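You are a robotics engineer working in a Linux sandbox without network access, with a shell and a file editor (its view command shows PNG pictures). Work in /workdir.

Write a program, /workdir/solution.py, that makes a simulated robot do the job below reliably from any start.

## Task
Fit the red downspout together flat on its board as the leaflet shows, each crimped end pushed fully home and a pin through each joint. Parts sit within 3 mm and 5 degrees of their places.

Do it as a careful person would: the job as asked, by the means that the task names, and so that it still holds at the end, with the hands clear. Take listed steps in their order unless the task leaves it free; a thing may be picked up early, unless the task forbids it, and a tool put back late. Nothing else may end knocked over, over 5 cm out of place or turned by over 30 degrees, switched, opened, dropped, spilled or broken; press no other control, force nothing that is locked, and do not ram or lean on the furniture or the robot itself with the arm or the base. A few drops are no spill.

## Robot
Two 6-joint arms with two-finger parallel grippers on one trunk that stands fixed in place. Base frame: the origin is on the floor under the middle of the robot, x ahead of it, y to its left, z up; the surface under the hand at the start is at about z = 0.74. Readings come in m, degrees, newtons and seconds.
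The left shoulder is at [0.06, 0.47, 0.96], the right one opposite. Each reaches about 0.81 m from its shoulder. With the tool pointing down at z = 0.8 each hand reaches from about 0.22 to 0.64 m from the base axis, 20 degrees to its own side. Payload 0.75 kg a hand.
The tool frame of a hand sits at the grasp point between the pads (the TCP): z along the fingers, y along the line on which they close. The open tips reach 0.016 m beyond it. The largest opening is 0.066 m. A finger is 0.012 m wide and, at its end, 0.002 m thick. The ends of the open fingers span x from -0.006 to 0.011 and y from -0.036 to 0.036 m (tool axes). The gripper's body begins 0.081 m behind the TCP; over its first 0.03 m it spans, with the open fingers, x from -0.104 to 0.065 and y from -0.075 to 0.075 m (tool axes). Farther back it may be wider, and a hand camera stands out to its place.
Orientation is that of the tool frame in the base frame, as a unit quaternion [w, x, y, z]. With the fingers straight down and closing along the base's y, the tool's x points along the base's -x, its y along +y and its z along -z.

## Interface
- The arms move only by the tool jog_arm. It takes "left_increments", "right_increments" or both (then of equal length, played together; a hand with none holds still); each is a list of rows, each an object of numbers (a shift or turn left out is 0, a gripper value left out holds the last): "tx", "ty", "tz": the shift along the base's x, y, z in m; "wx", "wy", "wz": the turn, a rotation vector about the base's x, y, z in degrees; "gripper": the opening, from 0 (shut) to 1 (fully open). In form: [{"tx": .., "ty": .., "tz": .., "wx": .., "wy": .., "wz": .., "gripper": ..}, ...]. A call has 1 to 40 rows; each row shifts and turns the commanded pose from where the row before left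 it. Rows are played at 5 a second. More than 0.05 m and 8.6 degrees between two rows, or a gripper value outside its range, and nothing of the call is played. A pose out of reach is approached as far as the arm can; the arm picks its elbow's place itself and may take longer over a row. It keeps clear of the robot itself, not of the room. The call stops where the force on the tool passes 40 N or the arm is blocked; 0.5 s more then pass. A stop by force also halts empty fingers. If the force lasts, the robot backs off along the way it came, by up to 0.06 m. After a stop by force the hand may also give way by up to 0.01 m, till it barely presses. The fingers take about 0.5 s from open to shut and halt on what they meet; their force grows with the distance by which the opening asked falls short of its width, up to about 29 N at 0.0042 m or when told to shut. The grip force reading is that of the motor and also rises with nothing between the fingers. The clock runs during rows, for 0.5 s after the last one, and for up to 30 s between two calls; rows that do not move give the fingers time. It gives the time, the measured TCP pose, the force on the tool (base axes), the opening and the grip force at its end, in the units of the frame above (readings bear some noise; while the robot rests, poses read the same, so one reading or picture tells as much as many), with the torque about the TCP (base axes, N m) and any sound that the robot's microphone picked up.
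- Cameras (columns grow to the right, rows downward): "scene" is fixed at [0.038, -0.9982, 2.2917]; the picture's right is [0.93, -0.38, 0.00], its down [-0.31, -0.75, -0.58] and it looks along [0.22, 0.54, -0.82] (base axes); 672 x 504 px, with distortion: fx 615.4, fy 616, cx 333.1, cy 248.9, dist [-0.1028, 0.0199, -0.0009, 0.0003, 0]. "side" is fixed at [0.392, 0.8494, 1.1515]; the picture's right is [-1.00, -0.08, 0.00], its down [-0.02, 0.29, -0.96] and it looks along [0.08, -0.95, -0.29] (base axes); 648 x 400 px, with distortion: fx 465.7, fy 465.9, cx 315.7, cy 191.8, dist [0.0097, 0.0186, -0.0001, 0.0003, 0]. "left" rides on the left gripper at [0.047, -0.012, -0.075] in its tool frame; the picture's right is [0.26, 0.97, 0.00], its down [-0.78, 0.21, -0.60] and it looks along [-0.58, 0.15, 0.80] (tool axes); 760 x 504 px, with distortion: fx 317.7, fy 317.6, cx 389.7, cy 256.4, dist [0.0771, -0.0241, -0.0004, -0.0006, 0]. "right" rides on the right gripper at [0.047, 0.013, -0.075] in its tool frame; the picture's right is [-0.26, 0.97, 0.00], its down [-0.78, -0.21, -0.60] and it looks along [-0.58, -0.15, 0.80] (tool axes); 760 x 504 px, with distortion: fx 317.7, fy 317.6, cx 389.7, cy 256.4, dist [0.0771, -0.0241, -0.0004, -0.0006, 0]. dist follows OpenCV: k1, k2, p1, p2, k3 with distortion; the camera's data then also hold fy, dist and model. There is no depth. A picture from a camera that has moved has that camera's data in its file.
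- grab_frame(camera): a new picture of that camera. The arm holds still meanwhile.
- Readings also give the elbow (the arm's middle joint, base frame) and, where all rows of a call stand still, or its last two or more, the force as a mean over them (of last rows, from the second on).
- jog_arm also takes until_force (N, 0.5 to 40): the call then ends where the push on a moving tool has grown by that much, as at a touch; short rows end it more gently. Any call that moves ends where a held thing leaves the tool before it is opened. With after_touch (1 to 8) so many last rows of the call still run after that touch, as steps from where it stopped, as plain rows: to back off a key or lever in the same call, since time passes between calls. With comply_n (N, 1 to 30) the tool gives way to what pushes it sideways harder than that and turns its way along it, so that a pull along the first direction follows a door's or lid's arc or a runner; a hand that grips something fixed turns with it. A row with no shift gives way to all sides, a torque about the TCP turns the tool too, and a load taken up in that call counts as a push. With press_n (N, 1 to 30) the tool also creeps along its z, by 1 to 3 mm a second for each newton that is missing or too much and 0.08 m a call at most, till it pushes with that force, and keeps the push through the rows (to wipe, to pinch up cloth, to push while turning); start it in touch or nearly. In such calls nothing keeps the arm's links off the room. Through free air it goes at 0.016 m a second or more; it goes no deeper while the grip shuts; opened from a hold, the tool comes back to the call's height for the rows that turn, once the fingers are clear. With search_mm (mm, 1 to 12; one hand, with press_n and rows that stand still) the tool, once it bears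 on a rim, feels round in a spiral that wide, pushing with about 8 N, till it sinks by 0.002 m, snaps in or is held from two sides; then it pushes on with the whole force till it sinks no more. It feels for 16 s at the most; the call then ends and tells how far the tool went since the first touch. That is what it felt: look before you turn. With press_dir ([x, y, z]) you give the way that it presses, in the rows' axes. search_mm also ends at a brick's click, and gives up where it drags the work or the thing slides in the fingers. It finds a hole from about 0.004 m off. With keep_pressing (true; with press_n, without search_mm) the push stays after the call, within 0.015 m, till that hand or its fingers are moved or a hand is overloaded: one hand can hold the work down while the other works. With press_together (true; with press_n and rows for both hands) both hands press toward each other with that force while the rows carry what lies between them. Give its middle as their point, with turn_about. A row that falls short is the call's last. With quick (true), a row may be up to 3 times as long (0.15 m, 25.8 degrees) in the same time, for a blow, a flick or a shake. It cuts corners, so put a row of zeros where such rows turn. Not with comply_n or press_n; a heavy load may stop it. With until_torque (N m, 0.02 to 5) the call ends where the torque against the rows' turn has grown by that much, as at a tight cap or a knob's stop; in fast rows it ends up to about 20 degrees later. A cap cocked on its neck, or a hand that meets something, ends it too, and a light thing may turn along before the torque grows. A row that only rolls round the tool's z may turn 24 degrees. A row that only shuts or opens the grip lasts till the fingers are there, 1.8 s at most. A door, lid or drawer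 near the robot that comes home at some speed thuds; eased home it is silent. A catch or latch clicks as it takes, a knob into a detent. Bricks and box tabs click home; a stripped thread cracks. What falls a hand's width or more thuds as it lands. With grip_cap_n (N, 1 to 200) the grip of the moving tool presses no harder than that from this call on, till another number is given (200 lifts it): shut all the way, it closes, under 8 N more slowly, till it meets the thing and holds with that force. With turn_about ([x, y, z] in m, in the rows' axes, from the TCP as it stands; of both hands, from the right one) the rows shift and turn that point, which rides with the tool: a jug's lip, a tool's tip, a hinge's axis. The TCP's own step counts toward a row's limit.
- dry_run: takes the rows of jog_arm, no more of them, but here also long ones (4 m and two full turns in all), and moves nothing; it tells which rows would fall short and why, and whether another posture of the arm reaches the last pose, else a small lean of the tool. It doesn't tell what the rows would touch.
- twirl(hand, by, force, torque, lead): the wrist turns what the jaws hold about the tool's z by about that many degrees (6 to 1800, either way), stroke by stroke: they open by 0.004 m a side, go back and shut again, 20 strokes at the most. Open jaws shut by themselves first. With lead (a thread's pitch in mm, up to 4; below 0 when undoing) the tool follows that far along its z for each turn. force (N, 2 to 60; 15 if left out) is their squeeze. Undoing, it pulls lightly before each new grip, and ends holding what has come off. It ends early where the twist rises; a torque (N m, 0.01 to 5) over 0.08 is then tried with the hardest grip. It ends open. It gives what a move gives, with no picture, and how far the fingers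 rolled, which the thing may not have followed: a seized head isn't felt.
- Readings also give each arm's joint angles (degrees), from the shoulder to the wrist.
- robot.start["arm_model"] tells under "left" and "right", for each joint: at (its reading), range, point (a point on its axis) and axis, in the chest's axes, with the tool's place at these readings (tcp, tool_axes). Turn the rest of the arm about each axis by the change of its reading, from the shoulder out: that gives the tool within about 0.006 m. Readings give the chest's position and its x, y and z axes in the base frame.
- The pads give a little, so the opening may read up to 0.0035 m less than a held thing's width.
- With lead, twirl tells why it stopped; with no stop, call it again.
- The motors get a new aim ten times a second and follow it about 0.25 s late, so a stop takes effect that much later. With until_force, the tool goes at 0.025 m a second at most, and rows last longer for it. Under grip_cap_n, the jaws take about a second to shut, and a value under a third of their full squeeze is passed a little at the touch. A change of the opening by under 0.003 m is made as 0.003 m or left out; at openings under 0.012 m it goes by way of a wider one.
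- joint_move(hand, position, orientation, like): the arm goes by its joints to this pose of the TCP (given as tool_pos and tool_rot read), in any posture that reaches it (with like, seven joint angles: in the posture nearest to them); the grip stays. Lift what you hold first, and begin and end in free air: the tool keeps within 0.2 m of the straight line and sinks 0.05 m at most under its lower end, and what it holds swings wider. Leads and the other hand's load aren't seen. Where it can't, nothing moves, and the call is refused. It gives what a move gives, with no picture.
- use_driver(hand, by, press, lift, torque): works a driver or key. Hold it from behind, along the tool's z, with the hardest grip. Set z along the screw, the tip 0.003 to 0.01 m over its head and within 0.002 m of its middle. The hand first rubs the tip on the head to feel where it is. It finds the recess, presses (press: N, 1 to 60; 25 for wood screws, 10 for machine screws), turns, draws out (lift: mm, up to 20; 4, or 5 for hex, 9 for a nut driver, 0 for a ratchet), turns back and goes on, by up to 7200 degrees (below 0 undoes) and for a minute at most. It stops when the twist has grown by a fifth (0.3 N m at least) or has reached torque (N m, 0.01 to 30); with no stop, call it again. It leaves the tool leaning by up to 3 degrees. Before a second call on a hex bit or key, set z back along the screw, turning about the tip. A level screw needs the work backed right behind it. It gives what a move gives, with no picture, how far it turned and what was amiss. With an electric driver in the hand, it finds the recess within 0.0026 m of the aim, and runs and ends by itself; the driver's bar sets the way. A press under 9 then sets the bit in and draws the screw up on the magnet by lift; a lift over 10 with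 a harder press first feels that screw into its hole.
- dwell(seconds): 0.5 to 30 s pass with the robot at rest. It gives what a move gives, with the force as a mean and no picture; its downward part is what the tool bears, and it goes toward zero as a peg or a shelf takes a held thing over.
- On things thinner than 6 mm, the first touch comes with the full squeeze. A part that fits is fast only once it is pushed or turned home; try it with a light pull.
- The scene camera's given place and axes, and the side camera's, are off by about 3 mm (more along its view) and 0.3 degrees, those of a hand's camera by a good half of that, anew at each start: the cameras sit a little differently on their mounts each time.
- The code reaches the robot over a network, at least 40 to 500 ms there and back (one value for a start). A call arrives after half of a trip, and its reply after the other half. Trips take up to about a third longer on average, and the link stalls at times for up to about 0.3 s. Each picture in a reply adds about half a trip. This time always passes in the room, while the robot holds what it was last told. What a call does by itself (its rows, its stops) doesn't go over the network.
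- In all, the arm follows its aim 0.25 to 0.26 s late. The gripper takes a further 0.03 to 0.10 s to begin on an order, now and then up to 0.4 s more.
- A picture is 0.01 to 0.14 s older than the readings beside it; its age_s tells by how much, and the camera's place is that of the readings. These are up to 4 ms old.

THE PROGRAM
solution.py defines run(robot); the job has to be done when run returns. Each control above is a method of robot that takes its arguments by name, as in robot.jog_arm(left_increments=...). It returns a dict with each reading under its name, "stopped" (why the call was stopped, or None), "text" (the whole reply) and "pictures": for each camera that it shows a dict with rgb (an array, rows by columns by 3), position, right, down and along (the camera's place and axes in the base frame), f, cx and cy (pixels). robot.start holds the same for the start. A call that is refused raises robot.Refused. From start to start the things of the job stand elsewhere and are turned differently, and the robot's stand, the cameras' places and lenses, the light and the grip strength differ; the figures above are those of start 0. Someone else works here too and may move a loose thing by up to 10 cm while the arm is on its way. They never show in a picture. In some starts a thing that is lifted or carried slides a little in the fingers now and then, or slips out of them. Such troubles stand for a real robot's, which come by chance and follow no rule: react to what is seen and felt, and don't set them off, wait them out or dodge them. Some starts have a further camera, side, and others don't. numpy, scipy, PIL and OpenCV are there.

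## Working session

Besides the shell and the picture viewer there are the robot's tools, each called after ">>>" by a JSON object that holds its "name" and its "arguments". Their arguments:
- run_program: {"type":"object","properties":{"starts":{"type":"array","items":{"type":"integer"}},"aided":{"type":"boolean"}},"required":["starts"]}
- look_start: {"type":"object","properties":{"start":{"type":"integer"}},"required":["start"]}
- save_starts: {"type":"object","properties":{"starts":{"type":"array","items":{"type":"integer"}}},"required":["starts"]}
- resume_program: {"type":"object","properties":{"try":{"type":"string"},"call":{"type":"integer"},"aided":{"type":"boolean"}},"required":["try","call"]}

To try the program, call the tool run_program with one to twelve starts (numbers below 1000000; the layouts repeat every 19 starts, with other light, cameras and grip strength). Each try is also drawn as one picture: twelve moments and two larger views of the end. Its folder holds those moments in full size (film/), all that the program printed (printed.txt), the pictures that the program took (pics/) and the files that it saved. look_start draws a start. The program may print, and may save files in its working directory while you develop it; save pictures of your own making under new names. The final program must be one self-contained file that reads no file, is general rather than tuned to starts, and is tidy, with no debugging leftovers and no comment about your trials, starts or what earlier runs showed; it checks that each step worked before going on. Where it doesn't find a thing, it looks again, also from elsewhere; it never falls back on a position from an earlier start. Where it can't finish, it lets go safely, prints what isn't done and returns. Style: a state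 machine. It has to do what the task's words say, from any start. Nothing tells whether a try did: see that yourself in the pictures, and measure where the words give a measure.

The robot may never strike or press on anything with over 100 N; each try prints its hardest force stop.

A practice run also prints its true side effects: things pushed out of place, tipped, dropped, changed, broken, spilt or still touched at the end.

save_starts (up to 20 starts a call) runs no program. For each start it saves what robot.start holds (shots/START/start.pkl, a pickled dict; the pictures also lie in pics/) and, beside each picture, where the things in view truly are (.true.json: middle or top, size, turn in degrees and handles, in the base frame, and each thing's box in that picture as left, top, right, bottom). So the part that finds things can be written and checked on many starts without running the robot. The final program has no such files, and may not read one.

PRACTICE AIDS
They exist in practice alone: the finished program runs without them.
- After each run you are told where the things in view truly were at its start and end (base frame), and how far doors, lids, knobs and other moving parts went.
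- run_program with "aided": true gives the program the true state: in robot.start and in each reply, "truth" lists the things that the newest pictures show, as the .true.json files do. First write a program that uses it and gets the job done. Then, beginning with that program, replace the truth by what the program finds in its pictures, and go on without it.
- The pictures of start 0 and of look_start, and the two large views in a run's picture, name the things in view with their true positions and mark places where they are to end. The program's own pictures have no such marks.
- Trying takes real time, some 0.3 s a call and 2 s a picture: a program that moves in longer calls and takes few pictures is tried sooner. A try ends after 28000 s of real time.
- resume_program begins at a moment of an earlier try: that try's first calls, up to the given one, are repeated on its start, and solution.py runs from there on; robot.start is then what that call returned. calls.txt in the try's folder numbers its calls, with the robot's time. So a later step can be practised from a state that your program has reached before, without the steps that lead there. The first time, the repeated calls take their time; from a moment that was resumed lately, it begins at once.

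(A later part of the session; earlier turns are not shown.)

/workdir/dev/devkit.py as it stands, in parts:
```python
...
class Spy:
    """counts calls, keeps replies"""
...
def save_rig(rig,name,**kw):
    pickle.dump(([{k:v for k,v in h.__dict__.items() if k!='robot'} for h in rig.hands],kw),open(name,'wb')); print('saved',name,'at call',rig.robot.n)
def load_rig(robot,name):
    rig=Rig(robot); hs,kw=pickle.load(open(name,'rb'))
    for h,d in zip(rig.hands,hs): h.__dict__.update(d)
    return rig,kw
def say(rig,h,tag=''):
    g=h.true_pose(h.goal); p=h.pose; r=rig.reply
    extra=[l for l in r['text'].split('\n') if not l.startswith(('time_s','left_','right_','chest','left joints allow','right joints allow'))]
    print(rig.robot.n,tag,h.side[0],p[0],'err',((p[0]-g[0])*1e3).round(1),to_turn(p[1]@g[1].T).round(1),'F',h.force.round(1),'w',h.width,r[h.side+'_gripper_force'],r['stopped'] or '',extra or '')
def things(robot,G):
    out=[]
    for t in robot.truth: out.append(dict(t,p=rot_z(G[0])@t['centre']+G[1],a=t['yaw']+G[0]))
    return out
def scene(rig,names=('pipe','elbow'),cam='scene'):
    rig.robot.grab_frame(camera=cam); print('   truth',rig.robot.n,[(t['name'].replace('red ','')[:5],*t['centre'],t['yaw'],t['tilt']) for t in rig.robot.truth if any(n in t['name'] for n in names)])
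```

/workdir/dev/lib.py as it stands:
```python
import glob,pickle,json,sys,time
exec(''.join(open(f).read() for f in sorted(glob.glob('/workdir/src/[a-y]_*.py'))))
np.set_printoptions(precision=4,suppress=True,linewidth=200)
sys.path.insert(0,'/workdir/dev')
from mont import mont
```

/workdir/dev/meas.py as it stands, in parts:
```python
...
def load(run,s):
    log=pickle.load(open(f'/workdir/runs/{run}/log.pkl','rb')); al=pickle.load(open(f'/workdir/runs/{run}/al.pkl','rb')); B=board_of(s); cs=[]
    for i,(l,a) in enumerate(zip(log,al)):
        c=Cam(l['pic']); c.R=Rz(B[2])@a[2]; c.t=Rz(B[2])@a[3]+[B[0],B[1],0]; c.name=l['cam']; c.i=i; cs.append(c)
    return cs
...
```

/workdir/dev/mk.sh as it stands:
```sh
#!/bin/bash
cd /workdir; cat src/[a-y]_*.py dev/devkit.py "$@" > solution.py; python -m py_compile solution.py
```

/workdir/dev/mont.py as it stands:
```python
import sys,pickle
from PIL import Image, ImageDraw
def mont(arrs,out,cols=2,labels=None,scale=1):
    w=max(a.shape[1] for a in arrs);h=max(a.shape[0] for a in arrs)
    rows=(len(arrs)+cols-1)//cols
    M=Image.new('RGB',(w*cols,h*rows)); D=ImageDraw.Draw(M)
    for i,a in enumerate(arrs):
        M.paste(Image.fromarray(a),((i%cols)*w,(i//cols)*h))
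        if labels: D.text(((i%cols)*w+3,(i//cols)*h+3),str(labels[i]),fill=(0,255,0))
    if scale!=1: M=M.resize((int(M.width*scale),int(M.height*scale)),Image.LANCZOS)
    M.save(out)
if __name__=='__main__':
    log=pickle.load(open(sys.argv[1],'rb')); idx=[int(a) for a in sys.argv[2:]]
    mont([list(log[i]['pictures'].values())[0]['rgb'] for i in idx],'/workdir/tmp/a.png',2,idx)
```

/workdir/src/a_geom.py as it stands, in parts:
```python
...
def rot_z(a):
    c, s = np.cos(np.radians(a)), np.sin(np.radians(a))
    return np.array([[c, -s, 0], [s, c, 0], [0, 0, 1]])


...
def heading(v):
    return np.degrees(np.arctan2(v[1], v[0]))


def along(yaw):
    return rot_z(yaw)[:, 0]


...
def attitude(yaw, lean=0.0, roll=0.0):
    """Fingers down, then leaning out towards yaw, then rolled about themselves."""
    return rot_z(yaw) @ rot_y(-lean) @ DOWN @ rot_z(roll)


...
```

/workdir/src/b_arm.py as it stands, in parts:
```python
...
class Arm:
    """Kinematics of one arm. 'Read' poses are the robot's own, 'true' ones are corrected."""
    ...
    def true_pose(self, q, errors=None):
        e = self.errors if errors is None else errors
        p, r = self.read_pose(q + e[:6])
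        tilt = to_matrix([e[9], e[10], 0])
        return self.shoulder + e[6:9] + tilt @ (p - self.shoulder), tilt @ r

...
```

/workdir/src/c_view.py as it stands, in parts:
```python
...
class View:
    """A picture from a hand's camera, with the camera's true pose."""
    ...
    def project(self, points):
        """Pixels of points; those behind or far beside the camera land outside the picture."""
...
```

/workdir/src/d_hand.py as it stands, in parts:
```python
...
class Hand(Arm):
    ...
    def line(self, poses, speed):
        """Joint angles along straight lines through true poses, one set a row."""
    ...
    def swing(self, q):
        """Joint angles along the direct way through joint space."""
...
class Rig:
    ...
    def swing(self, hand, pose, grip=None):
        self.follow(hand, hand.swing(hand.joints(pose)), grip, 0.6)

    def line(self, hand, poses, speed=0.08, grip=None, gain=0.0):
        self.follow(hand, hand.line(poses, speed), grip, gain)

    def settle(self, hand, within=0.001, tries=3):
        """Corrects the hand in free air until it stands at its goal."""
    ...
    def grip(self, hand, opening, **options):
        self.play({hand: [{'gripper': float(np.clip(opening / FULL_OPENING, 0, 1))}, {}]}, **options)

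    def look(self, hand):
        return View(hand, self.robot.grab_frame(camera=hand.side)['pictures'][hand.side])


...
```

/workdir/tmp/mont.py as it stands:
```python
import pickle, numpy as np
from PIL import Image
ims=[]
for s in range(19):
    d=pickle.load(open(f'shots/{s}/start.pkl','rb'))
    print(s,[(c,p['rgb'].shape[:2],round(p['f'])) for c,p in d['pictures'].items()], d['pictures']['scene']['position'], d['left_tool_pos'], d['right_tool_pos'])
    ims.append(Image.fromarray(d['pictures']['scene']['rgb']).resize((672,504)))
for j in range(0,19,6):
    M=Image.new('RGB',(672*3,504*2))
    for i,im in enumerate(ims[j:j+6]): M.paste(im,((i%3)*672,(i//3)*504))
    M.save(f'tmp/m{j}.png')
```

View /workdir/runs/009_start0/film.png

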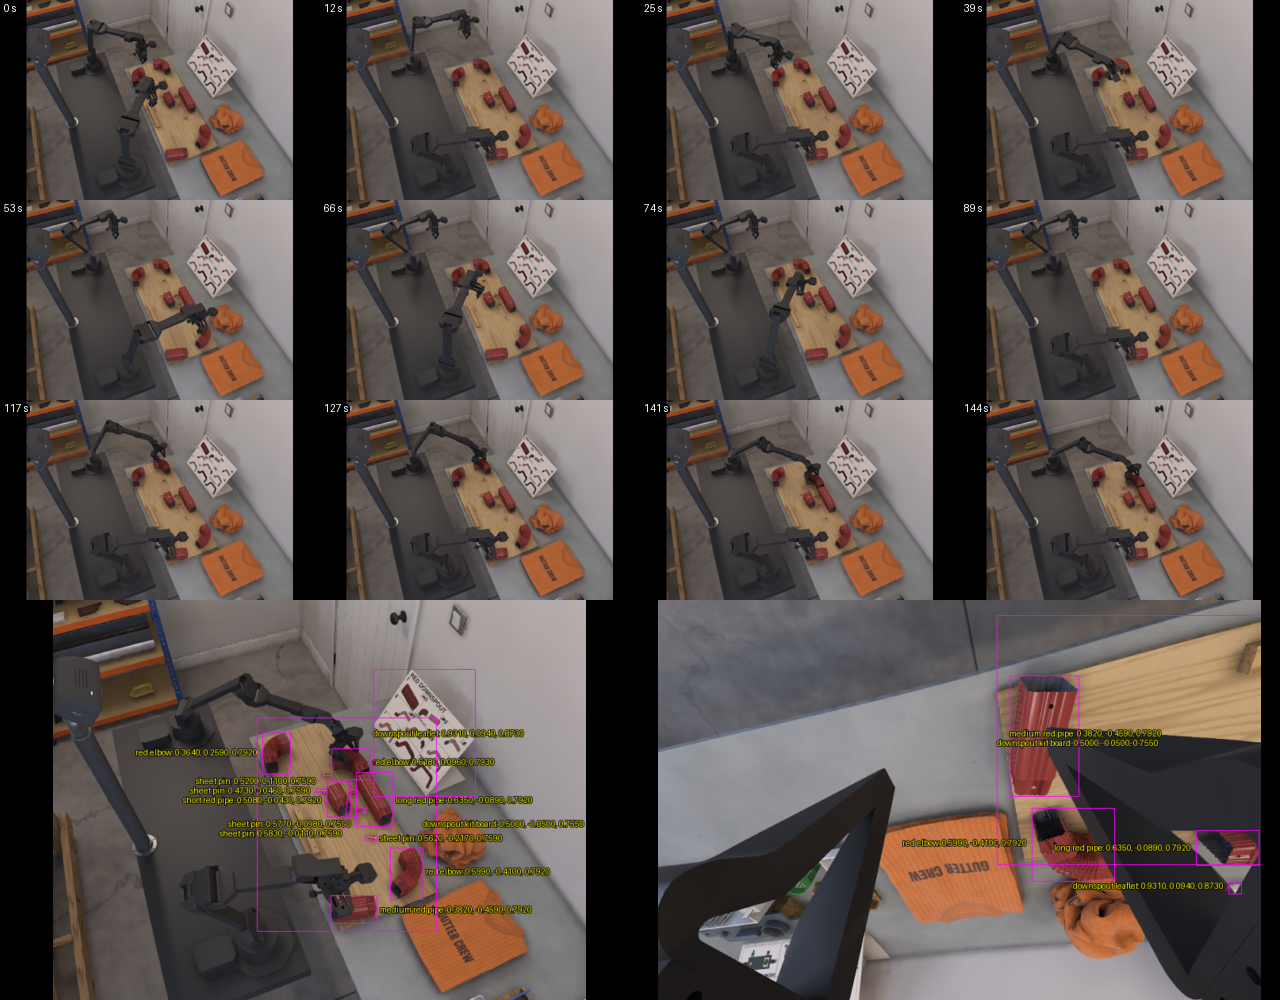

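```bash
cd /workdir; ls runs/009_start0 runs/009_start0/pics runs/009_start0/film; cat runs/009_start0/calls.txt | tail -30; python dev/mont.py 2>/dev/null; cat > dev/pm.py <<'E'
import sys,glob; sys.path.insert(0,'/workdir/dev')
from mont import mont
import numpy as np
from PIL import Image
run=sys.argv[1]; fs=sorted(glob.glob(f'/workdir/runs/{run}/pics/*.png'))
sel=[f for f in fs if any(f.split('/')[-1].startswith(a) for a in sys.argv[2:])] if len(sys.argv)>2 else fs
mont([(255*(np.array(Image.open(f).convert('RGB'))/255.)**.75).astype(np.uint8) for f in sel],'/workdir/tmp/a.png',2 if len(sel)<=6 else 3,[f.split('/')[-1] for f in sel],1 if len(sel)<=6 else .75)
E
```

```text
runs/009_start0:
calls.txt
film
film.png
pics
printed.txt
rig.pkl
solution.py

runs/009_start0/film:
00_0s.png
01_12s.png
02_25s.png
03_39s.png
04_53s.png
05_66s.png
06_74s.png
07_89s.png
08_117s.png
09_127s.png
10_141s.png
11_144s.png

runs/009_start0/pics:
055_scene.json
055_scene.png
062_left.json
062_left.png
065_left.json
065_left.png
067_left.json
067_left.png
068_scene.json
068_scene.png
073_scene.json
073_scene.png
079_left.json
079_left.png
080_scene.json
080_scene.png
35 74.6 s grab_frame
36 79.8 s jog_arm
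37 80.0 s grab_frame
38 83.9 s jog_arm
39 84.1 s grab_frame
40 88.6 s jog_arm
41 111.3 s grab_frame
42 115.3 s jog_arm
43 117.2 s jog_arm
44 118.7 s jog_arm
45 120.2 s jog_arm
46 121.8 s jog_arm
47 122.0 s grab_frame
48 124.6 s jog_arm
49 124.8 s grab_frame
50 126.2 s jog_arm
51 126.4 s grab_frame
52 126.8 s grab_frame
53 128.6 s jog_arm
54 130.1 s jog_arm
55 131.6 s jog_arm
56 133.1 s jog_arm
57 133.3 s grab_frame
58 137.8 s jog_arm
59 139.2 s jog_arm
60 140.8 s jog_arm
61 142.5 s jog_arm
62 142.7 s grab_frame
63 143.0 s grab_frame
64 144.4 s jog_arm
```

```bash
cd /workdir; python dev/pm.py 009_start0 062 065 067 079
```

```text
(no output)
```

View /workdir/tmp/a.png

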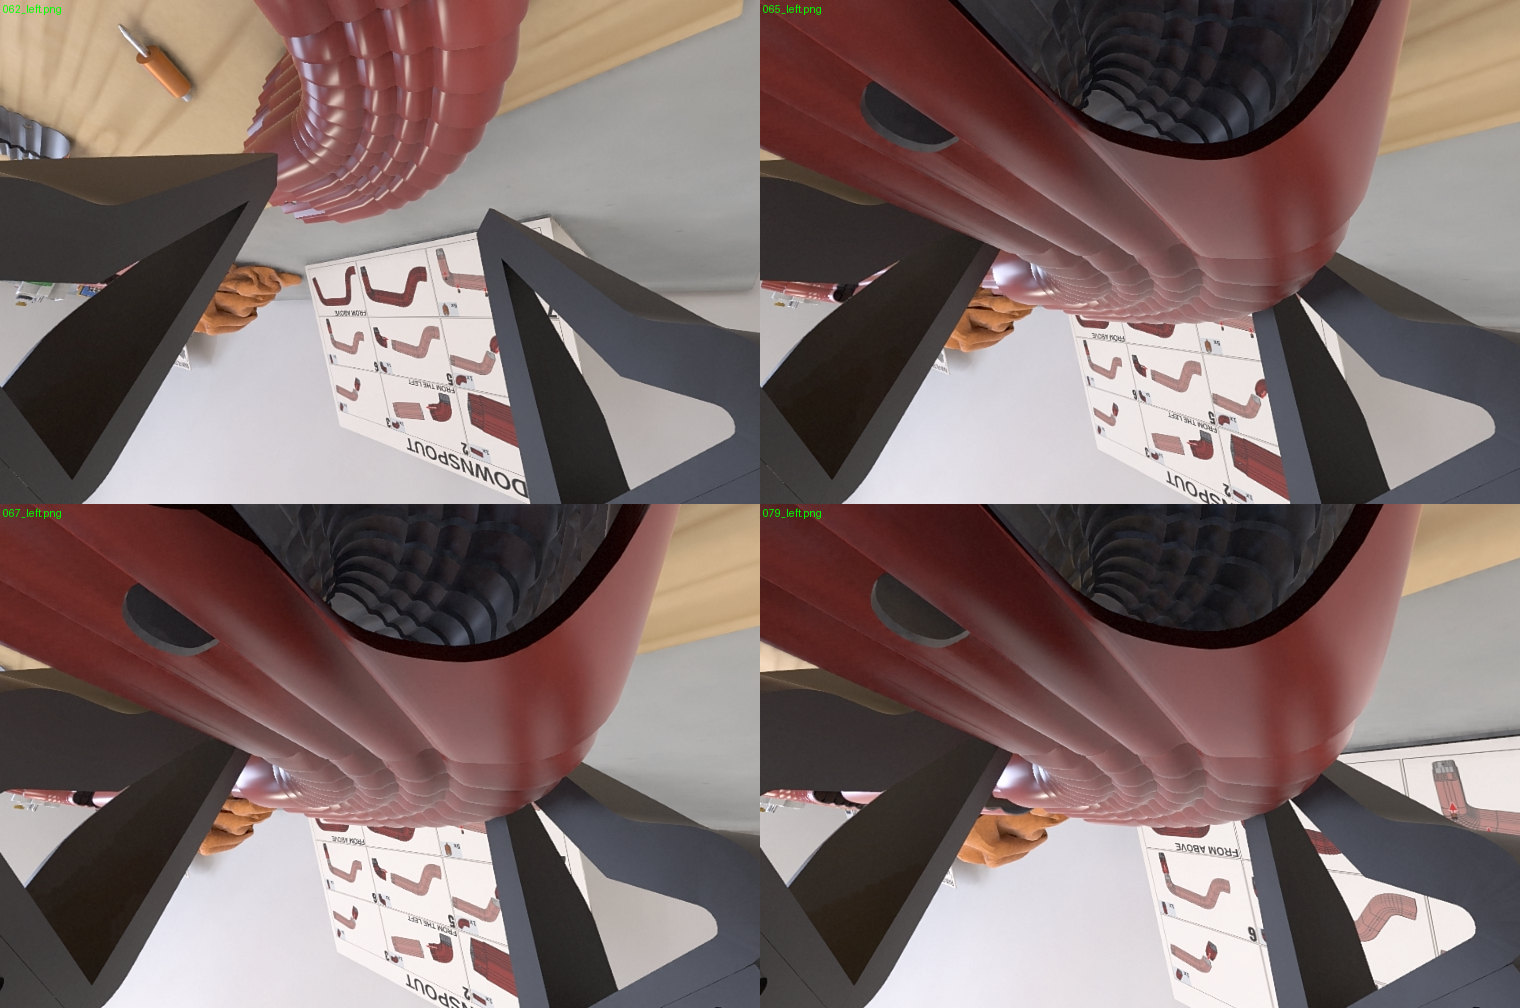

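```bash
cd /workdir; cat >> dev/devkit.py <<'E'
def centre_line(kind,s):
    """point and heading at arc length s"""
    if kind==0 or s<.04: return np.array([s,0,0]),0
    a=min(np.degrees((s-.04)/.055),75); e=max(0,s-.04-np.radians(75)*.055)
    return np.array([.04+.055*np.sin(np.radians(a)),kind*.055*(1-np.cos(np.radians(a))),0])+e*along(kind*a),kind*a
def part(t):
    if 'elbow' in t['name']:
        k=-1 if t['tilt']>90 else 1; m=t['p']-rot_z(t['a'])@[.0645,k*.036,0]
    else: k=0; m=t['p']-along(t['a'])*t['size'][0]/2
    return k,m,t['a']
EL=.04+np.radians(75)*.055+.025
def run(robot):
    robot=Spy(robot)
    try: main(robot)
    finally: pickle.dump(robot.log,open('log.pkl','wb'))
E
cat > dev/x2.py <<'E'
def main(robot):
    rig,kw=load_rig(robot,'/workdir/runs/008_start0/rig.pkl'); robot.truth=kw['truth']; G=kw['G']; T=things(robot,G)
    L=part([t for t in T if 'long' in t['name']][0]); A=part([t for t in T if 'elbow' in t['name'] and t['tilt']>90 and t['p'][1]>0][0])
    h=rig.left; gp,ga=centre_line(-1,.04+.036)
    def tool(m,a,dz=0): return m+rot_z(a)@gp+[0,0,dz+.016],attitude(a+ga,27)
    rig.swing(h,tool(*A[1:],.1)); rig.line(h,[tool(*A[1:],.055)],gain=.7); rig.settle(h); say(rig,h); rig.look(h)
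    rig.line(h,[tool(*A[1:])]); rig.settle(h); say(rig,h,'down'); rig.grip(h,0); say(rig,h,'grip'); rig.look(h); scene(rig,('pin',))
    rig.line(h,[tool(*A[1:],.02)]); say(rig,h,'lift'); rig.settle(h); say(rig,h); scene(rig,('elbow','pin'))
    sp,sa=centre_line(-1,EL); a=L[2]-sa; m=L[1]-rot_z(a)@sp; u=along(L[2])
    rig.line(h,[tool(m-u*.04,a,.02),tool(m-u*.04,a,.002)]); rig.settle(h); say(rig,h,'pre'); rig.look(h); scene(rig,('elbow','long','pin')); save_rig(rig,'rig.pkl',**kw)
    for d in (.02,.01,.005,0,-.005,-.01,-.02):
        rig.line(h,[tool(m-u*d,a,.002)],.03); say(rig,h,d); scene(rig,('elbow','long'))
    rig.look(h); rig.robot.grab_frame(camera='side')
E
dev/mk.sh dev/x2.py
```

```text
(no output)
```

>>> {"name": "resume_program", "arguments": {"try": "008_start0", "call": 41, "aided": true}}

```text
start 0: the program crashed; ended at 126 s after 8 calls; force stops 1, the hardest at 54 N; side effects: spout knee is still touched; picture: runs/010_start0/film.png
truly, at the start (base frame, m): red elbow middle [0.363, 0.259, 0.792], turned -176.0 degrees; short red pipe middle [0.508, -0.043, 0.792], turned -88.0 degrees; red elbow middle [0.584, 0.293, 0.792], turned -15.0 degrees; long red pipe middle [0.635, -0.089, 0.792], turned -90.0 degrees; red elbow middle [0.599, -0.41, 0.792], turned -90.0 degrees; medium red pipe middle [0.382, -0.459, 0.792], turned -14.0 degrees; sheet pin middle [0.55, 0.173, 0.758], turned 60.0 degrees; sheet pin middle [0.582, -0.093, 0.758], turned -135.0 degrees; sheet pin middle [0.566, -0.21, 0.758], turned 57.0 degrees; sheet pin middle [0.583, -0.004, 0.758], turned -89.0 degrees; sheet pin middle [0.47, 0.039, 0.758], turned 66.0 degrees; downspout kit board middle [0.5, -0.05, 0.755], turned -90.0 degrees
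truly, at the end (base frame, m): red elbow middle [0.364, 0.259, 0.792], turned -176.0 degrees; short red pipe middle [0.508, -0.043, 0.792], turned -88.0 degrees; red elbow middle [0.59, 0.292, 0.792], turned -14.0 degrees; long red pipe middle [0.635, -0.089, 0.792], turned -90.0 degrees; red elbow middle [0.599, -0.41, 0.792], turned -90.0 degrees; medium red pipe middle [0.382, -0.459, 0.792], turned -14.0 degrees; sheet pin middle [0.554, 0.18, 0.759], turned 60.0 degrees; sheet pin middle [0.577, -0.098, 0.759], turned -135.0 degrees; sheet pin middle [0.562, -0.216, 0.759], turned 57.0 degrees; sheet pin middle [0.583, -0.012, 0.759], turned -89.0 degrees; sheet pin middle [0.473, 0.045, 0.759], turned 66.0 degrees; downspout leaflet middle [0.931, 0.094, 0.873], turned -86.0 degrees; downspout kit board middle [0.5, -0.05, 0.755], turned -90.0 degrees
5  l [0.6002 0.3148 0.8613] err [ 0.8  0.3 -1.7] [0.1 0.2 0. ] F [-2.2  1.2  0.1] w 0.066 0.0  
Traceback (most recent call last):
  File "solution.py", line 475, in run
    try: main(robot)
         ~~~~^^^^^^^
  File "solution.py", line 483, in main
    rig.line(h,[tool(*A[1:])]); rig.settle(h); say(rig,h,'down'); rig.grip(h,0); say(rig,h,'grip'); rig.look(h); scene(rig,('pin',))
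                                ~~~~~~~~~~^^^
  File "solution.py", line 401, in settle
    self.follow(hand, [goal])
    ~~~~~~~~~~~^^^^^^^^^^^^^^
  File "solution.py", line 384, in follow
    raise Trouble(f'the {hand.side} hand was stopped: {stopped}')
<run_path>.Trouble: the left hand was stopped: stopped in row 3 (left hand): the force on the tool passed its limit at 54 N (the readings are from after the stop); the commanded pose is now the measured one
```

```bash
cd /workdir; cat > dev/lg.py <<'E'
import pickle,sys,numpy as np
log=pickle.load(open(f'/workdir/runs/{sys.argv[1]}/log.pkl','rb')); a=int(sys.argv[2]) if len(sys.argv)>2 else 0; b=int(sys.argv[3]) if len(sys.argv)>3 else 9999
for n,k,kw,r in log:
    if not a<=n<=b: continue
    if k=='grab_frame': print(n,'pic',kw['camera'],[(t['name'][-5:],*t['centre'],t['yaw'],t['tilt']) for t in r.get('truth') or [] if len(sys.argv)>4 and sys.argv[4] in t['name']]); continue
    for h in('left','right'):
        if h+'_increments' in kw or k!='jog_arm': print(n,r['time_s'],h,r[h+'_tool_pos'],r[h+'_force'],r[h+'_width'],r[h+'_gripper_force'],r['stopped'] or '',[l for l in r['text'].split('\n') if 'sound' in l or 'heard' in l] or '')
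E
python dev/lg.py 010_start0 0 99 pin; python dev/pm.py 010_start0; ls runs/010_start0/pics
```

```text
1 115.4 left [0.5971, 0.3164, 0.9076] [-1.2, 0.1, 0.6] 0.066 0.1  
2 117.3 left [0.597, 0.316, 0.8617] [-1.0, 0.1, -1.3] 0.066 0.1  
3 118.9 left [0.6018, 0.3157, 0.866] [-2.9, 0.0, -1.0] 0.066 0.1  
4 120.5 left [0.6008, 0.3158, 0.8658] [-2.1, 0.3, -0.3] 0.066 0.0  
5 122.0 left [0.6005, 0.3157, 0.8619] [-2.2, 1.2, 0.1] 0.066 0.0  
6 pic left [('t pin', 0.55, 0.173, 0.758, 60.0, 90), ('t pin', 0.582, -0.093, 0.758, -135.0, 90), ('t pin', 0.566, -0.21, 0.758, 57.0, 90), ('t pin', 0.583, -0.004, 0.758, -89.0, 90), ('t pin', 0.47, 0.039, 0.758, 66.0, 90)]
7 124.4 left [0.6071, 0.3109, 0.8391] [-14.9, 5.8, 22.7] 0.066 0.0  
8 125.5 left [0.6073, 0.31, 0.8392] [-1.4, -0.7, 1.0] 0.066 0.0 stopped in row 3 (left hand): the force on the tool passed its limit at 54 N (the readings are from after the stop); the commanded pose is now the measured one 
056_scene.json
056_scene.png
063_left.json
063_left.png
```

View /workdir/runs/010_start0/film.png

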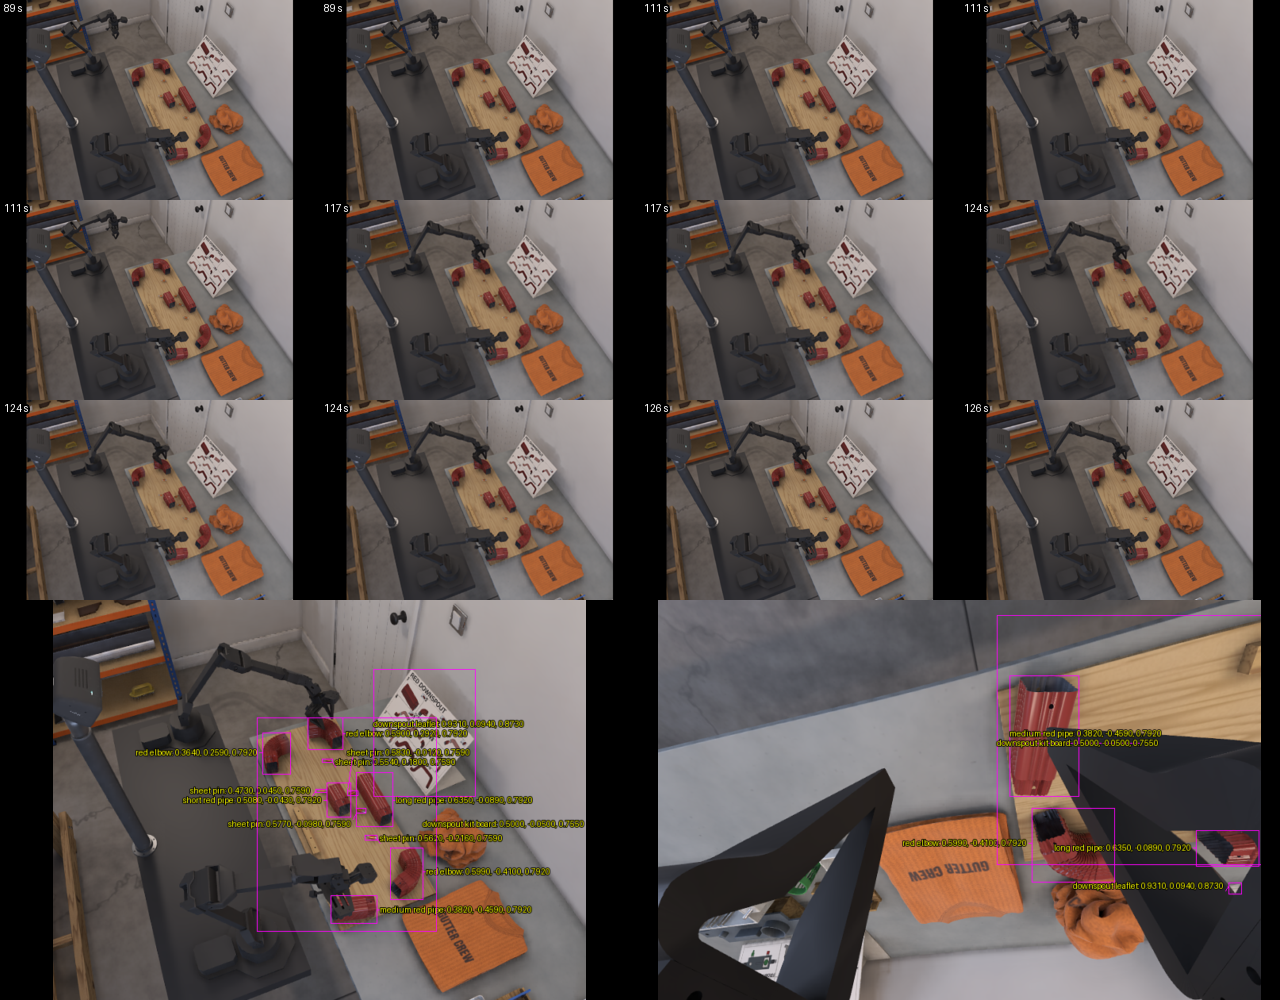

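```bash
cd /workdir; cat >> dev/lib.py <<'E'
from PIL import Image
exec(open('/workdir/dev/devkit.py').read())
def arms_of(f):
    hs,kw=pickle.load(open(f,'rb')); arms={}
    for d in hs: a=Arm(d['side']); a.errors=d['errors']; arms[d['side']]=a
    return arms,kw
def pic(f):
    j=json.load(open(f[:-4]+'.json')); j['rgb']=np.array(Image.open(f).convert('RGB')); j['position']=np.array(j['position']); return j
def views_of(run,arms):
    return {f.split('/')[-1][:-4]:View(arms[f.split('_')[-1][:-4]],pic(f)) for f in sorted(glob.glob(f'/workdir/runs/{run}/pics/*.png')) if f.split('_')[-1][:-4] in arms}
def show(v,k=2,g=.75): return (255*(cv2.resize(v.rgb,None,fx=k,fy=k,interpolation=cv2.INTER_CUBIC)/255.)**g).astype(np.uint8)
def draw(im,v,P,col=(0,255,255),k=2,r=1):
    for u in v.project(np.array(P).reshape(-1,3)):
        if abs(u).max()<5000: cv2.circle(im,(int(u[0]*k+(k-1)/2+.5),int(u[1]*k+(k-1)/2+.5)),r,col,-1)
E
cat runs/010_start0/pics/063_left.json; cat > tmp/t.py <<'E'
import sys; sys.path.insert(0,'/workdir/dev')
from lib import *
arms,kw=arms_of('runs/008_start0/rig.pkl'); V=views_of('010_start0',arms); v=V['063_left']; G=kw['G']
T=things(type('R',(),{'truth':kw['truth']}),G); k,m,a=part([t for t in T if 'elbow' in t['name'] and t['tilt']>90 and t['p'][1]>0][0])
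im=show(v)
ring=np.array([(np.sign(np.cos(t))*.0185+.01*np.cos(t),np.sign(np.sin(t))*.03+.01*np.sin(t)) for t in np.radians(np.arange(1,360,11))])
for s in np.arange(0,EL,.004):
    p,h=centre_line(k,s); draw(im,v,[m+rot_z(a)@(p+rot_z(h)@[0,y,z]) for y,z in ring])
    draw(im,v,[m+rot_z(a)@p+[0,0,.04]],(0,255,0),r=2)
p,r=v.arm.true_pose(v.q); draw(im,v,[p+r@[x,y,.016] for x in(-.006,.006,.011) for y in(-.033,.033)],(255,255,0),r=3)
mont([im],'tmp/a.png',1)
E
python tmp/t.py
```

```text
{"position": [0.545, 0.3687, 0.9075], "right": [0.6183, 0.7738, -0.1376], "down": [0.4333, -0.1897, 0.881], "along": [0.6556, -0.6044, -0.4526], "f": 317.7, "cx": 389.7, "cy": 256.4, "fy": 317.6, "dist": [0.0771, -0.0241, -0.0004, -0.0006, 0], "model": "radial", "age_s": 0.024}
```

View /workdir/tmp/a.png

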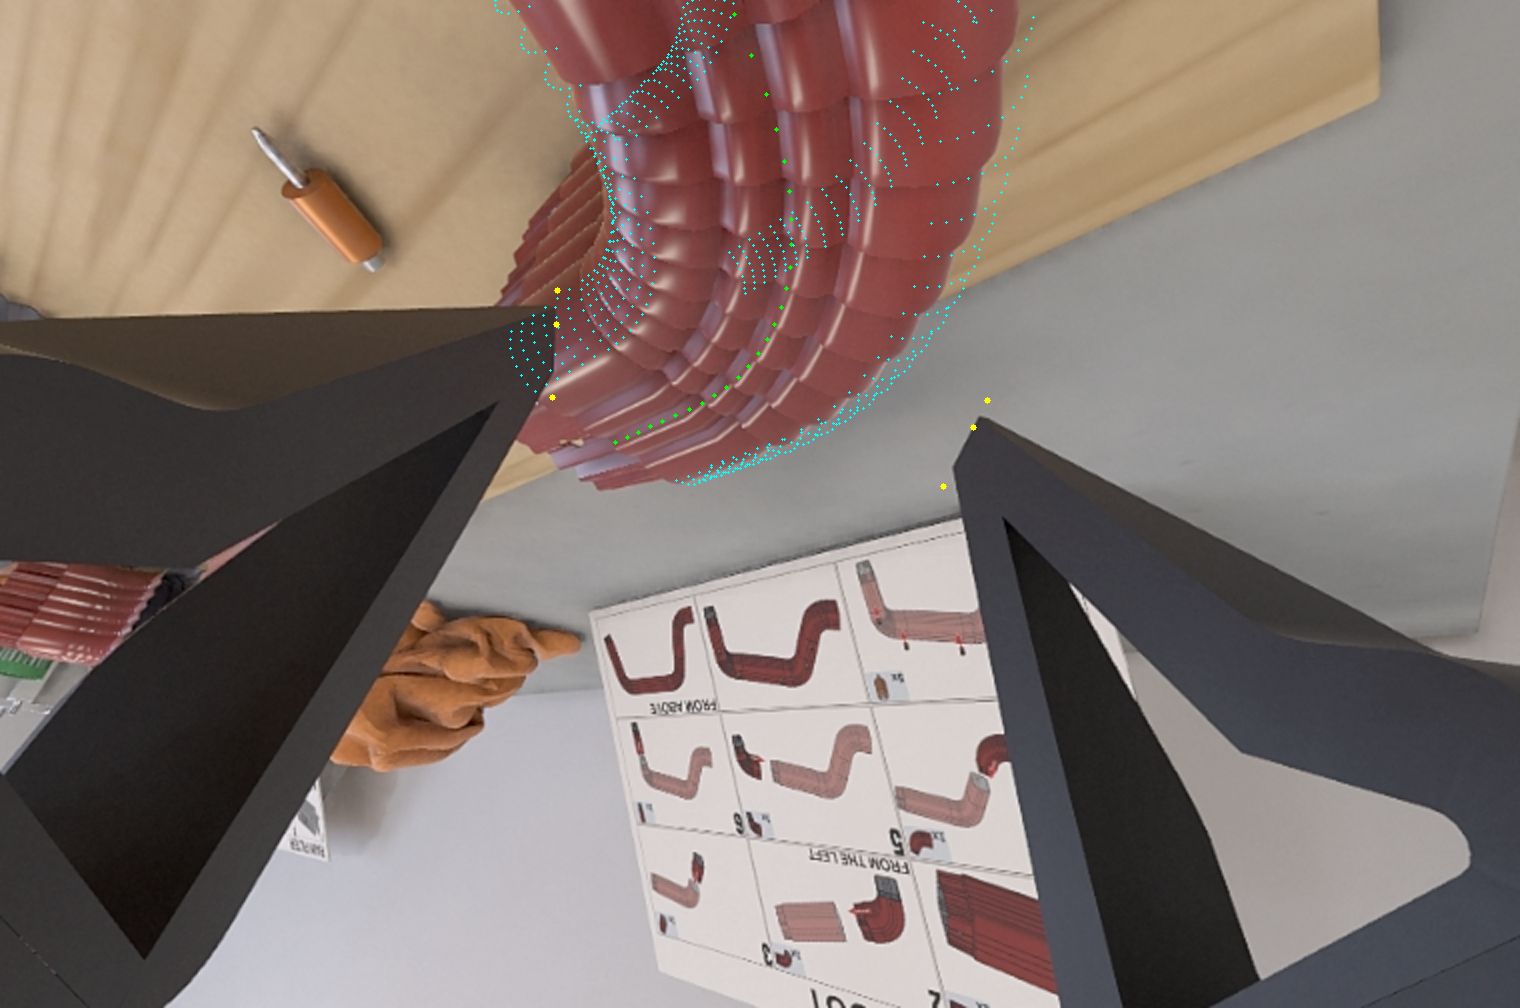

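```bash
cd /workdir; sed -i 's/gp,ga=centre_line(-1,.04+.036)/gp,ga=centre_line(-1,.025)/; s/rig.line(h,\[tool(\*A\[1:\])\]); rig.settle(h); say/for z in(.04,.03,.02,.01,0): rig.line(h,[tool(*A[1:],z)],.03); say(rig,h,z)\n    say/' dev/x2.py; cat dev/x2.py | sed -n 5,9p; dev/mk.sh dev/x2.py
```

```text
    def tool(m,a,dz=0): return m+rot_z(a)@gp+[0,0,dz+.016],attitude(a+ga,27)
    rig.swing(h,tool(*A[1:],.1)); rig.line(h,[tool(*A[1:],.055)],gain=.7); rig.settle(h); say(rig,h); rig.look(h)
    for z in(.04,.03,.02,.01,0): rig.line(h,[tool(*A[1:],z)],.03); say(rig,h,z)
    say(rig,h,'down'); rig.grip(h,0); say(rig,h,'grip'); rig.look(h); scene(rig,('pin',))
    rig.line(h,[tool(*A[1:],.02)]); say(rig,h,'lift'); rig.settle(h); say(rig,h); scene(rig,('elbow','pin'))
```

>>> {"name": "resume_program", "arguments": {"try": "008_start0", "call": 41, "aided": true}}

```text
start 0: the program ran to its end; ended at 163 s after 41 calls; force stops 0; side effects: spout knee is still touched; picture: runs/011_start0/film.png
truly, at the start (base frame, m): red elbow middle [0.363, 0.259, 0.792], turned -176.0 degrees; short red pipe middle [0.508, -0.043, 0.792], turned -88.0 degrees; red elbow middle [0.584, 0.293, 0.792], turned -15.0 degrees; long red pipe middle [0.635, -0.089, 0.792], turned -90.0 degrees; red elbow middle [0.599, -0.41, 0.792], turned -90.0 degrees; medium red pipe middle [0.382, -0.459, 0.792], turned -14.0 degrees; sheet pin middle [0.55, 0.173, 0.758], turned 60.0 degrees; sheet pin middle [0.582, -0.093, 0.758], turned -135.0 degrees; sheet pin middle [0.566, -0.21, 0.758], turned 57.0 degrees; sheet pin middle [0.583, -0.004, 0.758], turned -89.0 degrees; sheet pin middle [0.47, 0.039, 0.758], turned 66.0 degrees; downspout kit board middle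 [0.5, -0.05, 0.755], turned -90.0 degrees
truly, at the end (base frame, m): red elbow middle [0.363, 0.259, 0.792], turned -176.0 degrees; short red pipe middle [0.508, -0.043, 0.792], turned -88.0 degrees; red elbow middle [0.607, 0.03, 0.794], turned -14.0 degrees; long red pipe middle [0.634, -0.108, 0.793], turned -89.0 degrees; red elbow middle [0.599, -0.41, 0.792], turned -90.0 degrees; medium red pipe middle [0.382, -0.459, 0.792], turned -14.0 degrees; sheet pin middle [0.574, 0.215, 0.759], turned 60.0 degrees; sheet pin middle [0.577, -0.098, 0.759], turned -135.0 degrees; sheet pin middle [0.562, -0.216, 0.759], turned 57.0 degrees; sheet pin middle [0.583, -0.01, 0.758], turned -89.0 degrees; sheet pin middle [0.473, 0.046, 0.759], turned 66.0 degrees; downspout kit board middle [0.5, -0.05, 0.755], turned -90.0 degrees; downspout leaflet middle [0.931, 0.094, 0.873], turned -86.0 degrees
1] F [ 2.9 -2.4 -1.3] w 0.0567 28.9  
   truth 25 [('elbow', 0.363, 0.259, 0.792, -176.0, 0), ('elbow', 0.606, 0.088, 0.793, -15.0, 180), ('long ', 0.635, -0.089, 0.792, -90.0, 0), ('elbow', 0.599, -0.41, 0.792, -90.0, 180), ('sheet', 0.574, 0.215, 0.759, 60.0, 90), ('sheet', 0.577, -0.098, 0.759, -135.0, 90), ('sheet', 0.562, -0.216, 0.759, 57.0, 90), ('sheet', 0.583, -0.011, 0.759, -89.0, 90), ('sheet', 0.473, 0.046, 0.759, 66.0, 90)]
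saved rig.pkl at call 25
26 0.02 l [0.5806 0.1134 0.8117] err [0.6 1.4 1.7] [ 0.2 -0.   0.3] F [-7.9  6.7 -0.1] w 0.0567 28.3  
   truth 27 [('elbow', 0.363, 0.259, 0.792, -176.0, 0), ('elbow', 0.606, 0.07, 0.794, -15.0, 180), ('long ', 0.635, -0.092, 0.792, -89.0, 0), ('elbow', 0.599, -0.41, 0.792, -90.0, 180)]
28 0.01 l [0.5809 0.1034 0.8102] err [1.  1.4 0.2] [ 0.2 -0.   0.3] F [-5.3  4.3 -0.9] w 0.0567 29.1  
   truth 29 [('elbow', 0.363, 0.259, 0.792, -176.0, 0), ('elbow', 0.607, 0.06, 0.792, -15.0, 180), ('long ', 0.635, -0.092, 0.792, -89.0, 0), ('elbow', 0.599, -0.41, 0.792, -90.0, 180)]
30 0.005 l [0.5815 0.0992 0.8101] err [1.6 2.2 0.1] [ 0.2 -0.2  0.2] F [-3.1  3.8 -0.1] w 0.0567 28.6  
   truth 31 [('elbow', 0.363, 0.259, 0.792, -176.0, 0), ('elbow', 0.607, 0.056, 0.792, -15.0, 180), ('long ', 0.635, -0.092, 0.792, -89.0, 0), ('elbow', 0.599, -0.41, 0.792, -90.0, 180)]
32 0 l [0.5813 0.0921 0.811 ] err [1.3 0.1 1. ] [-0.2 -0.1  0.3] F [ 2.4 -2.7 -1. ] w 0.0567 29.0  
   truth 33 [('elbow', 0.363, 0.259, 0.792, -176.0, 0), ('elbow', 0.607, 0.048, 0.793, -15.0, 180), ('long ', 0.634, -0.092, 0.793, -89.0, 1), ('elbow', 0.599, -0.41, 0.792, -90.0, 180)]
34 -0.005 l [0.5816 0.0887 0.81  ] err [ 1.6  1.8 -0. ] [-0.2  0.1  0.5] F [-7.1  7.  -0.4] w 0.0567 28.4  
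   truth 35 [('elbow', 0.363, 0.259, 0.792, -176.0, 0), ('elbow', 0.607, 0.045, 0.792, -14.0, 180), ('long ', 0.635, -0.093, 0.792, -89.0, 0), ('elbow', 0.599, -0.41, 0.792, -90.0, 180)]
36 -0.01 l [0.5831 0.0832 0.8096] err [ 3.1  1.3 -0.4] [-0.2 -0.2  0.4] F [-1.2  1.3 -0.4] w 0.0567 28.7  
   truth 37 [('elbow', 0.363, 0.259, 0.792, -176.0, 0), ('elbow', 0.609, 0.04, 0.792, -15.0, 180), ('long ', 0.635, -0.098, 0.792, -90.0, 0), ('elbow', 0.599, -0.41, 0.792, -90.0, 180)]
38 -0.02 l [0.5816 0.0741 0.8113] err [1.7 2.1 1.3] [-0.2  0.   0.6] F [-8.8  8.3 -0.6] w 0.0567 28.5  
   truth 39 [('elbow', 0.363, 0.259, 0.792, -176.0, 0), ('elbow', 0.607, 0.03, 0.794, -14.0, 180), ('long ', 0.634, -0.108, 0.793, -89.0, 0), ('elbow', 0.599, -0.41, 0.792, -90.0, 180)]
```

```bash
cd /workdir; cat runs/011_start0/printed.txt | cut -c1-150 | head -20; cat > dev/x3.py <<'E'
def main(robot):
    rig,kw=load_rig(robot,'/workdir/runs/011_start0/rig.pkl'); robot.truth=kw['truth']; G=kw['G']; T=things(robot,G)
    L=part([t for t in T if 'long' in t['name']][0])
    h=rig.left; gp,ga=centre_line(-1,.025)
    def tool(m,a,dz=0): return m+rot_z(a)@gp+[0,0,dz+.016],attitude(a+ga,27)
    sp,sa=centre_line(-1,EL); a=L[2]-sa; m=L[1]-rot_z(a)@sp; u=along(L[2])
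    def tr():
        robot.grab_frame(camera='scene'); print('    ',[(*t['centre'],t['yaw'],t['tilt']) for t in robot.truth if 'long' in t['name'] or ('elbow' in t['name'] and abs(t['centre'][1])<.2)])
    for d in (.02,.006): rig.line(h,[tool(m-u*d,a,.002)],.03); say(rig,h,d)
    r=rig.right; tip=L[1]+u*.14+[0,0,.04]; R=attitude(heading(tip-r.shoulder),30)
    def press(z): return tip+[0,0,z]-R[:,2]*.016,R
    rig.swing(r,press(.08),0); rig.line(r,[press(.012)],gain=.7); rig.settle(r); say(rig,r); tr()
    for z in(.004,0,-.005,-.01,-.015): rig.line(r,[press(z)],.03); say(rig,r,z)
    tr(); save_rig(rig,'rig.pkl',**kw)
    for d in (0,-.005,-.01,-.015,-.02,-.025,-.03):
        rig.line(h,[tool(m-u*d,a,.002)],.03); say(rig,h,d); say(rig,r); tr()
    rig.look(r); rig.robot.grab_frame(camera='side')
    rig.line(h,[tool(m,a,.002)],.03); rig.line(r,[press(.03)]); tr()
    rig.line(h,[tool(m-u*.03,a,.002)],.03); say(rig,h,'pull'); tr()
E
dev/mk.sh dev/x3.py
```

```text
5  l [0.5569 0.3376 0.8639] err [ 1.3 -0.4  0.9] [-0.2  0.   0.6] F [-2.4  0.8  0.1] w 0.066 0.1  
7 0.04 l [0.5572 0.3378 0.8497] err [ 1.7 -0.2  1.7] [-0.   0.   0.1] F [-3.3  1.3 -0.2] w 0.066 0.1  
8 0.03 l [0.5571 0.3389 0.8386] err [1.6 0.9 0.6] [ 0.2 -0.   0.5] F [-3.3  1.  -0.1] w 0.066 0.0  
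9 0.02 l [0.5556 0.3388 0.8284] err [0.1 0.8 0.4] [-0.   0.1  0.7] F [-4.8  2.2  0.5] w 0.066 0.1  
10 0.01 l [0.5563 0.3378 0.8182] err [ 0.8 -0.2  0.2] [ 0.2  0.1 -0. ] F [-1.3  0.4 -0.2] w 0.066 0.1  
11 0 l [0.5577 0.3379 0.8092] err [ 2.2 -0.1  1.2] [ 0.2 -0.2  0.1] F [-1.5  0.5  0.8] w 0.066 0.2  
11 down l [0.5577 0.3379 0.8092] err [ 2.2 -0.1  1.2] [ 0.2 -0.2  0.1] F [-1.5  0.5  0.8] w 0.066 0.2  
12 grip l [0.5587 0.3371 0.8101] err [ 3.1 -0.9  2.1] [-0.  -0.5 -0. ] F [ 0.3 -0.2  0.6] w 0.0567 28.6  
   truth 14 [('sheet', 0.554, 0.179, 0.759, 60.0, 90), ('sheet', 0.577, -0.098, 0.759, -135.0, 90), ('sheet', 0.562, -0.216, 0.759, 57.0, 90), ('sheet
15 lift l [0.5572 0.3378 0.8258] err [ 1.7 -0.2 -2.2] [ 0.2  0.  -0. ] F [ 2.  -0.7 -3.1] w 0.0567 29.3  
18  l [0.5571 0.3385 0.8298] err [1.6 0.5 1.8] [-0.1  0.   0. ] F [ 0.2  0.3 -0.9] w 0.0567 29.1  
   truth 19 [('elbow', 0.363, 0.259, 0.792, -176.0, 0), ('elbow', 0.582, 0.295, 0.812, -15.0, 180), ('elbow', 0.599, -0.41, 0.792, -90.0, 180), ('shee
23 pre l [0.5807 0.1315 0.8106] err [ 0.7 -0.5  0.6] [-0.2 -0.   0.1] F [ 2.9 -2.4 -1.3] w 0.0567 28.9  
   truth 25 [('elbow', 0.363, 0.259, 0.792, -176.0, 0), ('elbow', 0.606, 0.088, 0.793, -15.0, 180), ('long ', 0.635, -0.089, 0.792, -90.0, 0), ('elbow
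saved rig.pkl at call 25
26 0.02 l [0.5806 0.1134 0.8117] err [0.6 1.4 1.7] [ 0.2 -0.   0.3] F [-7.9  6.7 -0.1] w 0.0567 28.3  
   truth 27 [('elbow', 0.363, 0.259, 0.792, -176.0, 0), ('elbow', 0.606, 0.07, 0.794, -15.0, 180), ('long ', 0.635, -0.092, 0.792, -89.0, 0), ('elbow'
28 0.01 l [0.5809 0.1034 0.8102] err [1.  1.4 0.2] [ 0.2 -0.   0.3] F [-5.3  4.3 -0.9] w 0.0567 29.1  
   truth 29 [('elbow', 0.363, 0.259, 0.792, -176.0, 0), ('elbow', 0.607, 0.06, 0.792, -15.0, 180), ('long ', 0.635, -0.092, 0.792, -89.0, 0), ('elbow'
30 0.005 l [0.5815 0.0992 0.8101] err [1.6 2.2 0.1] [ 0.2 -0.2  0.2] F [-3.1  3.8 -0.1] w 0.0567 28.6  
```

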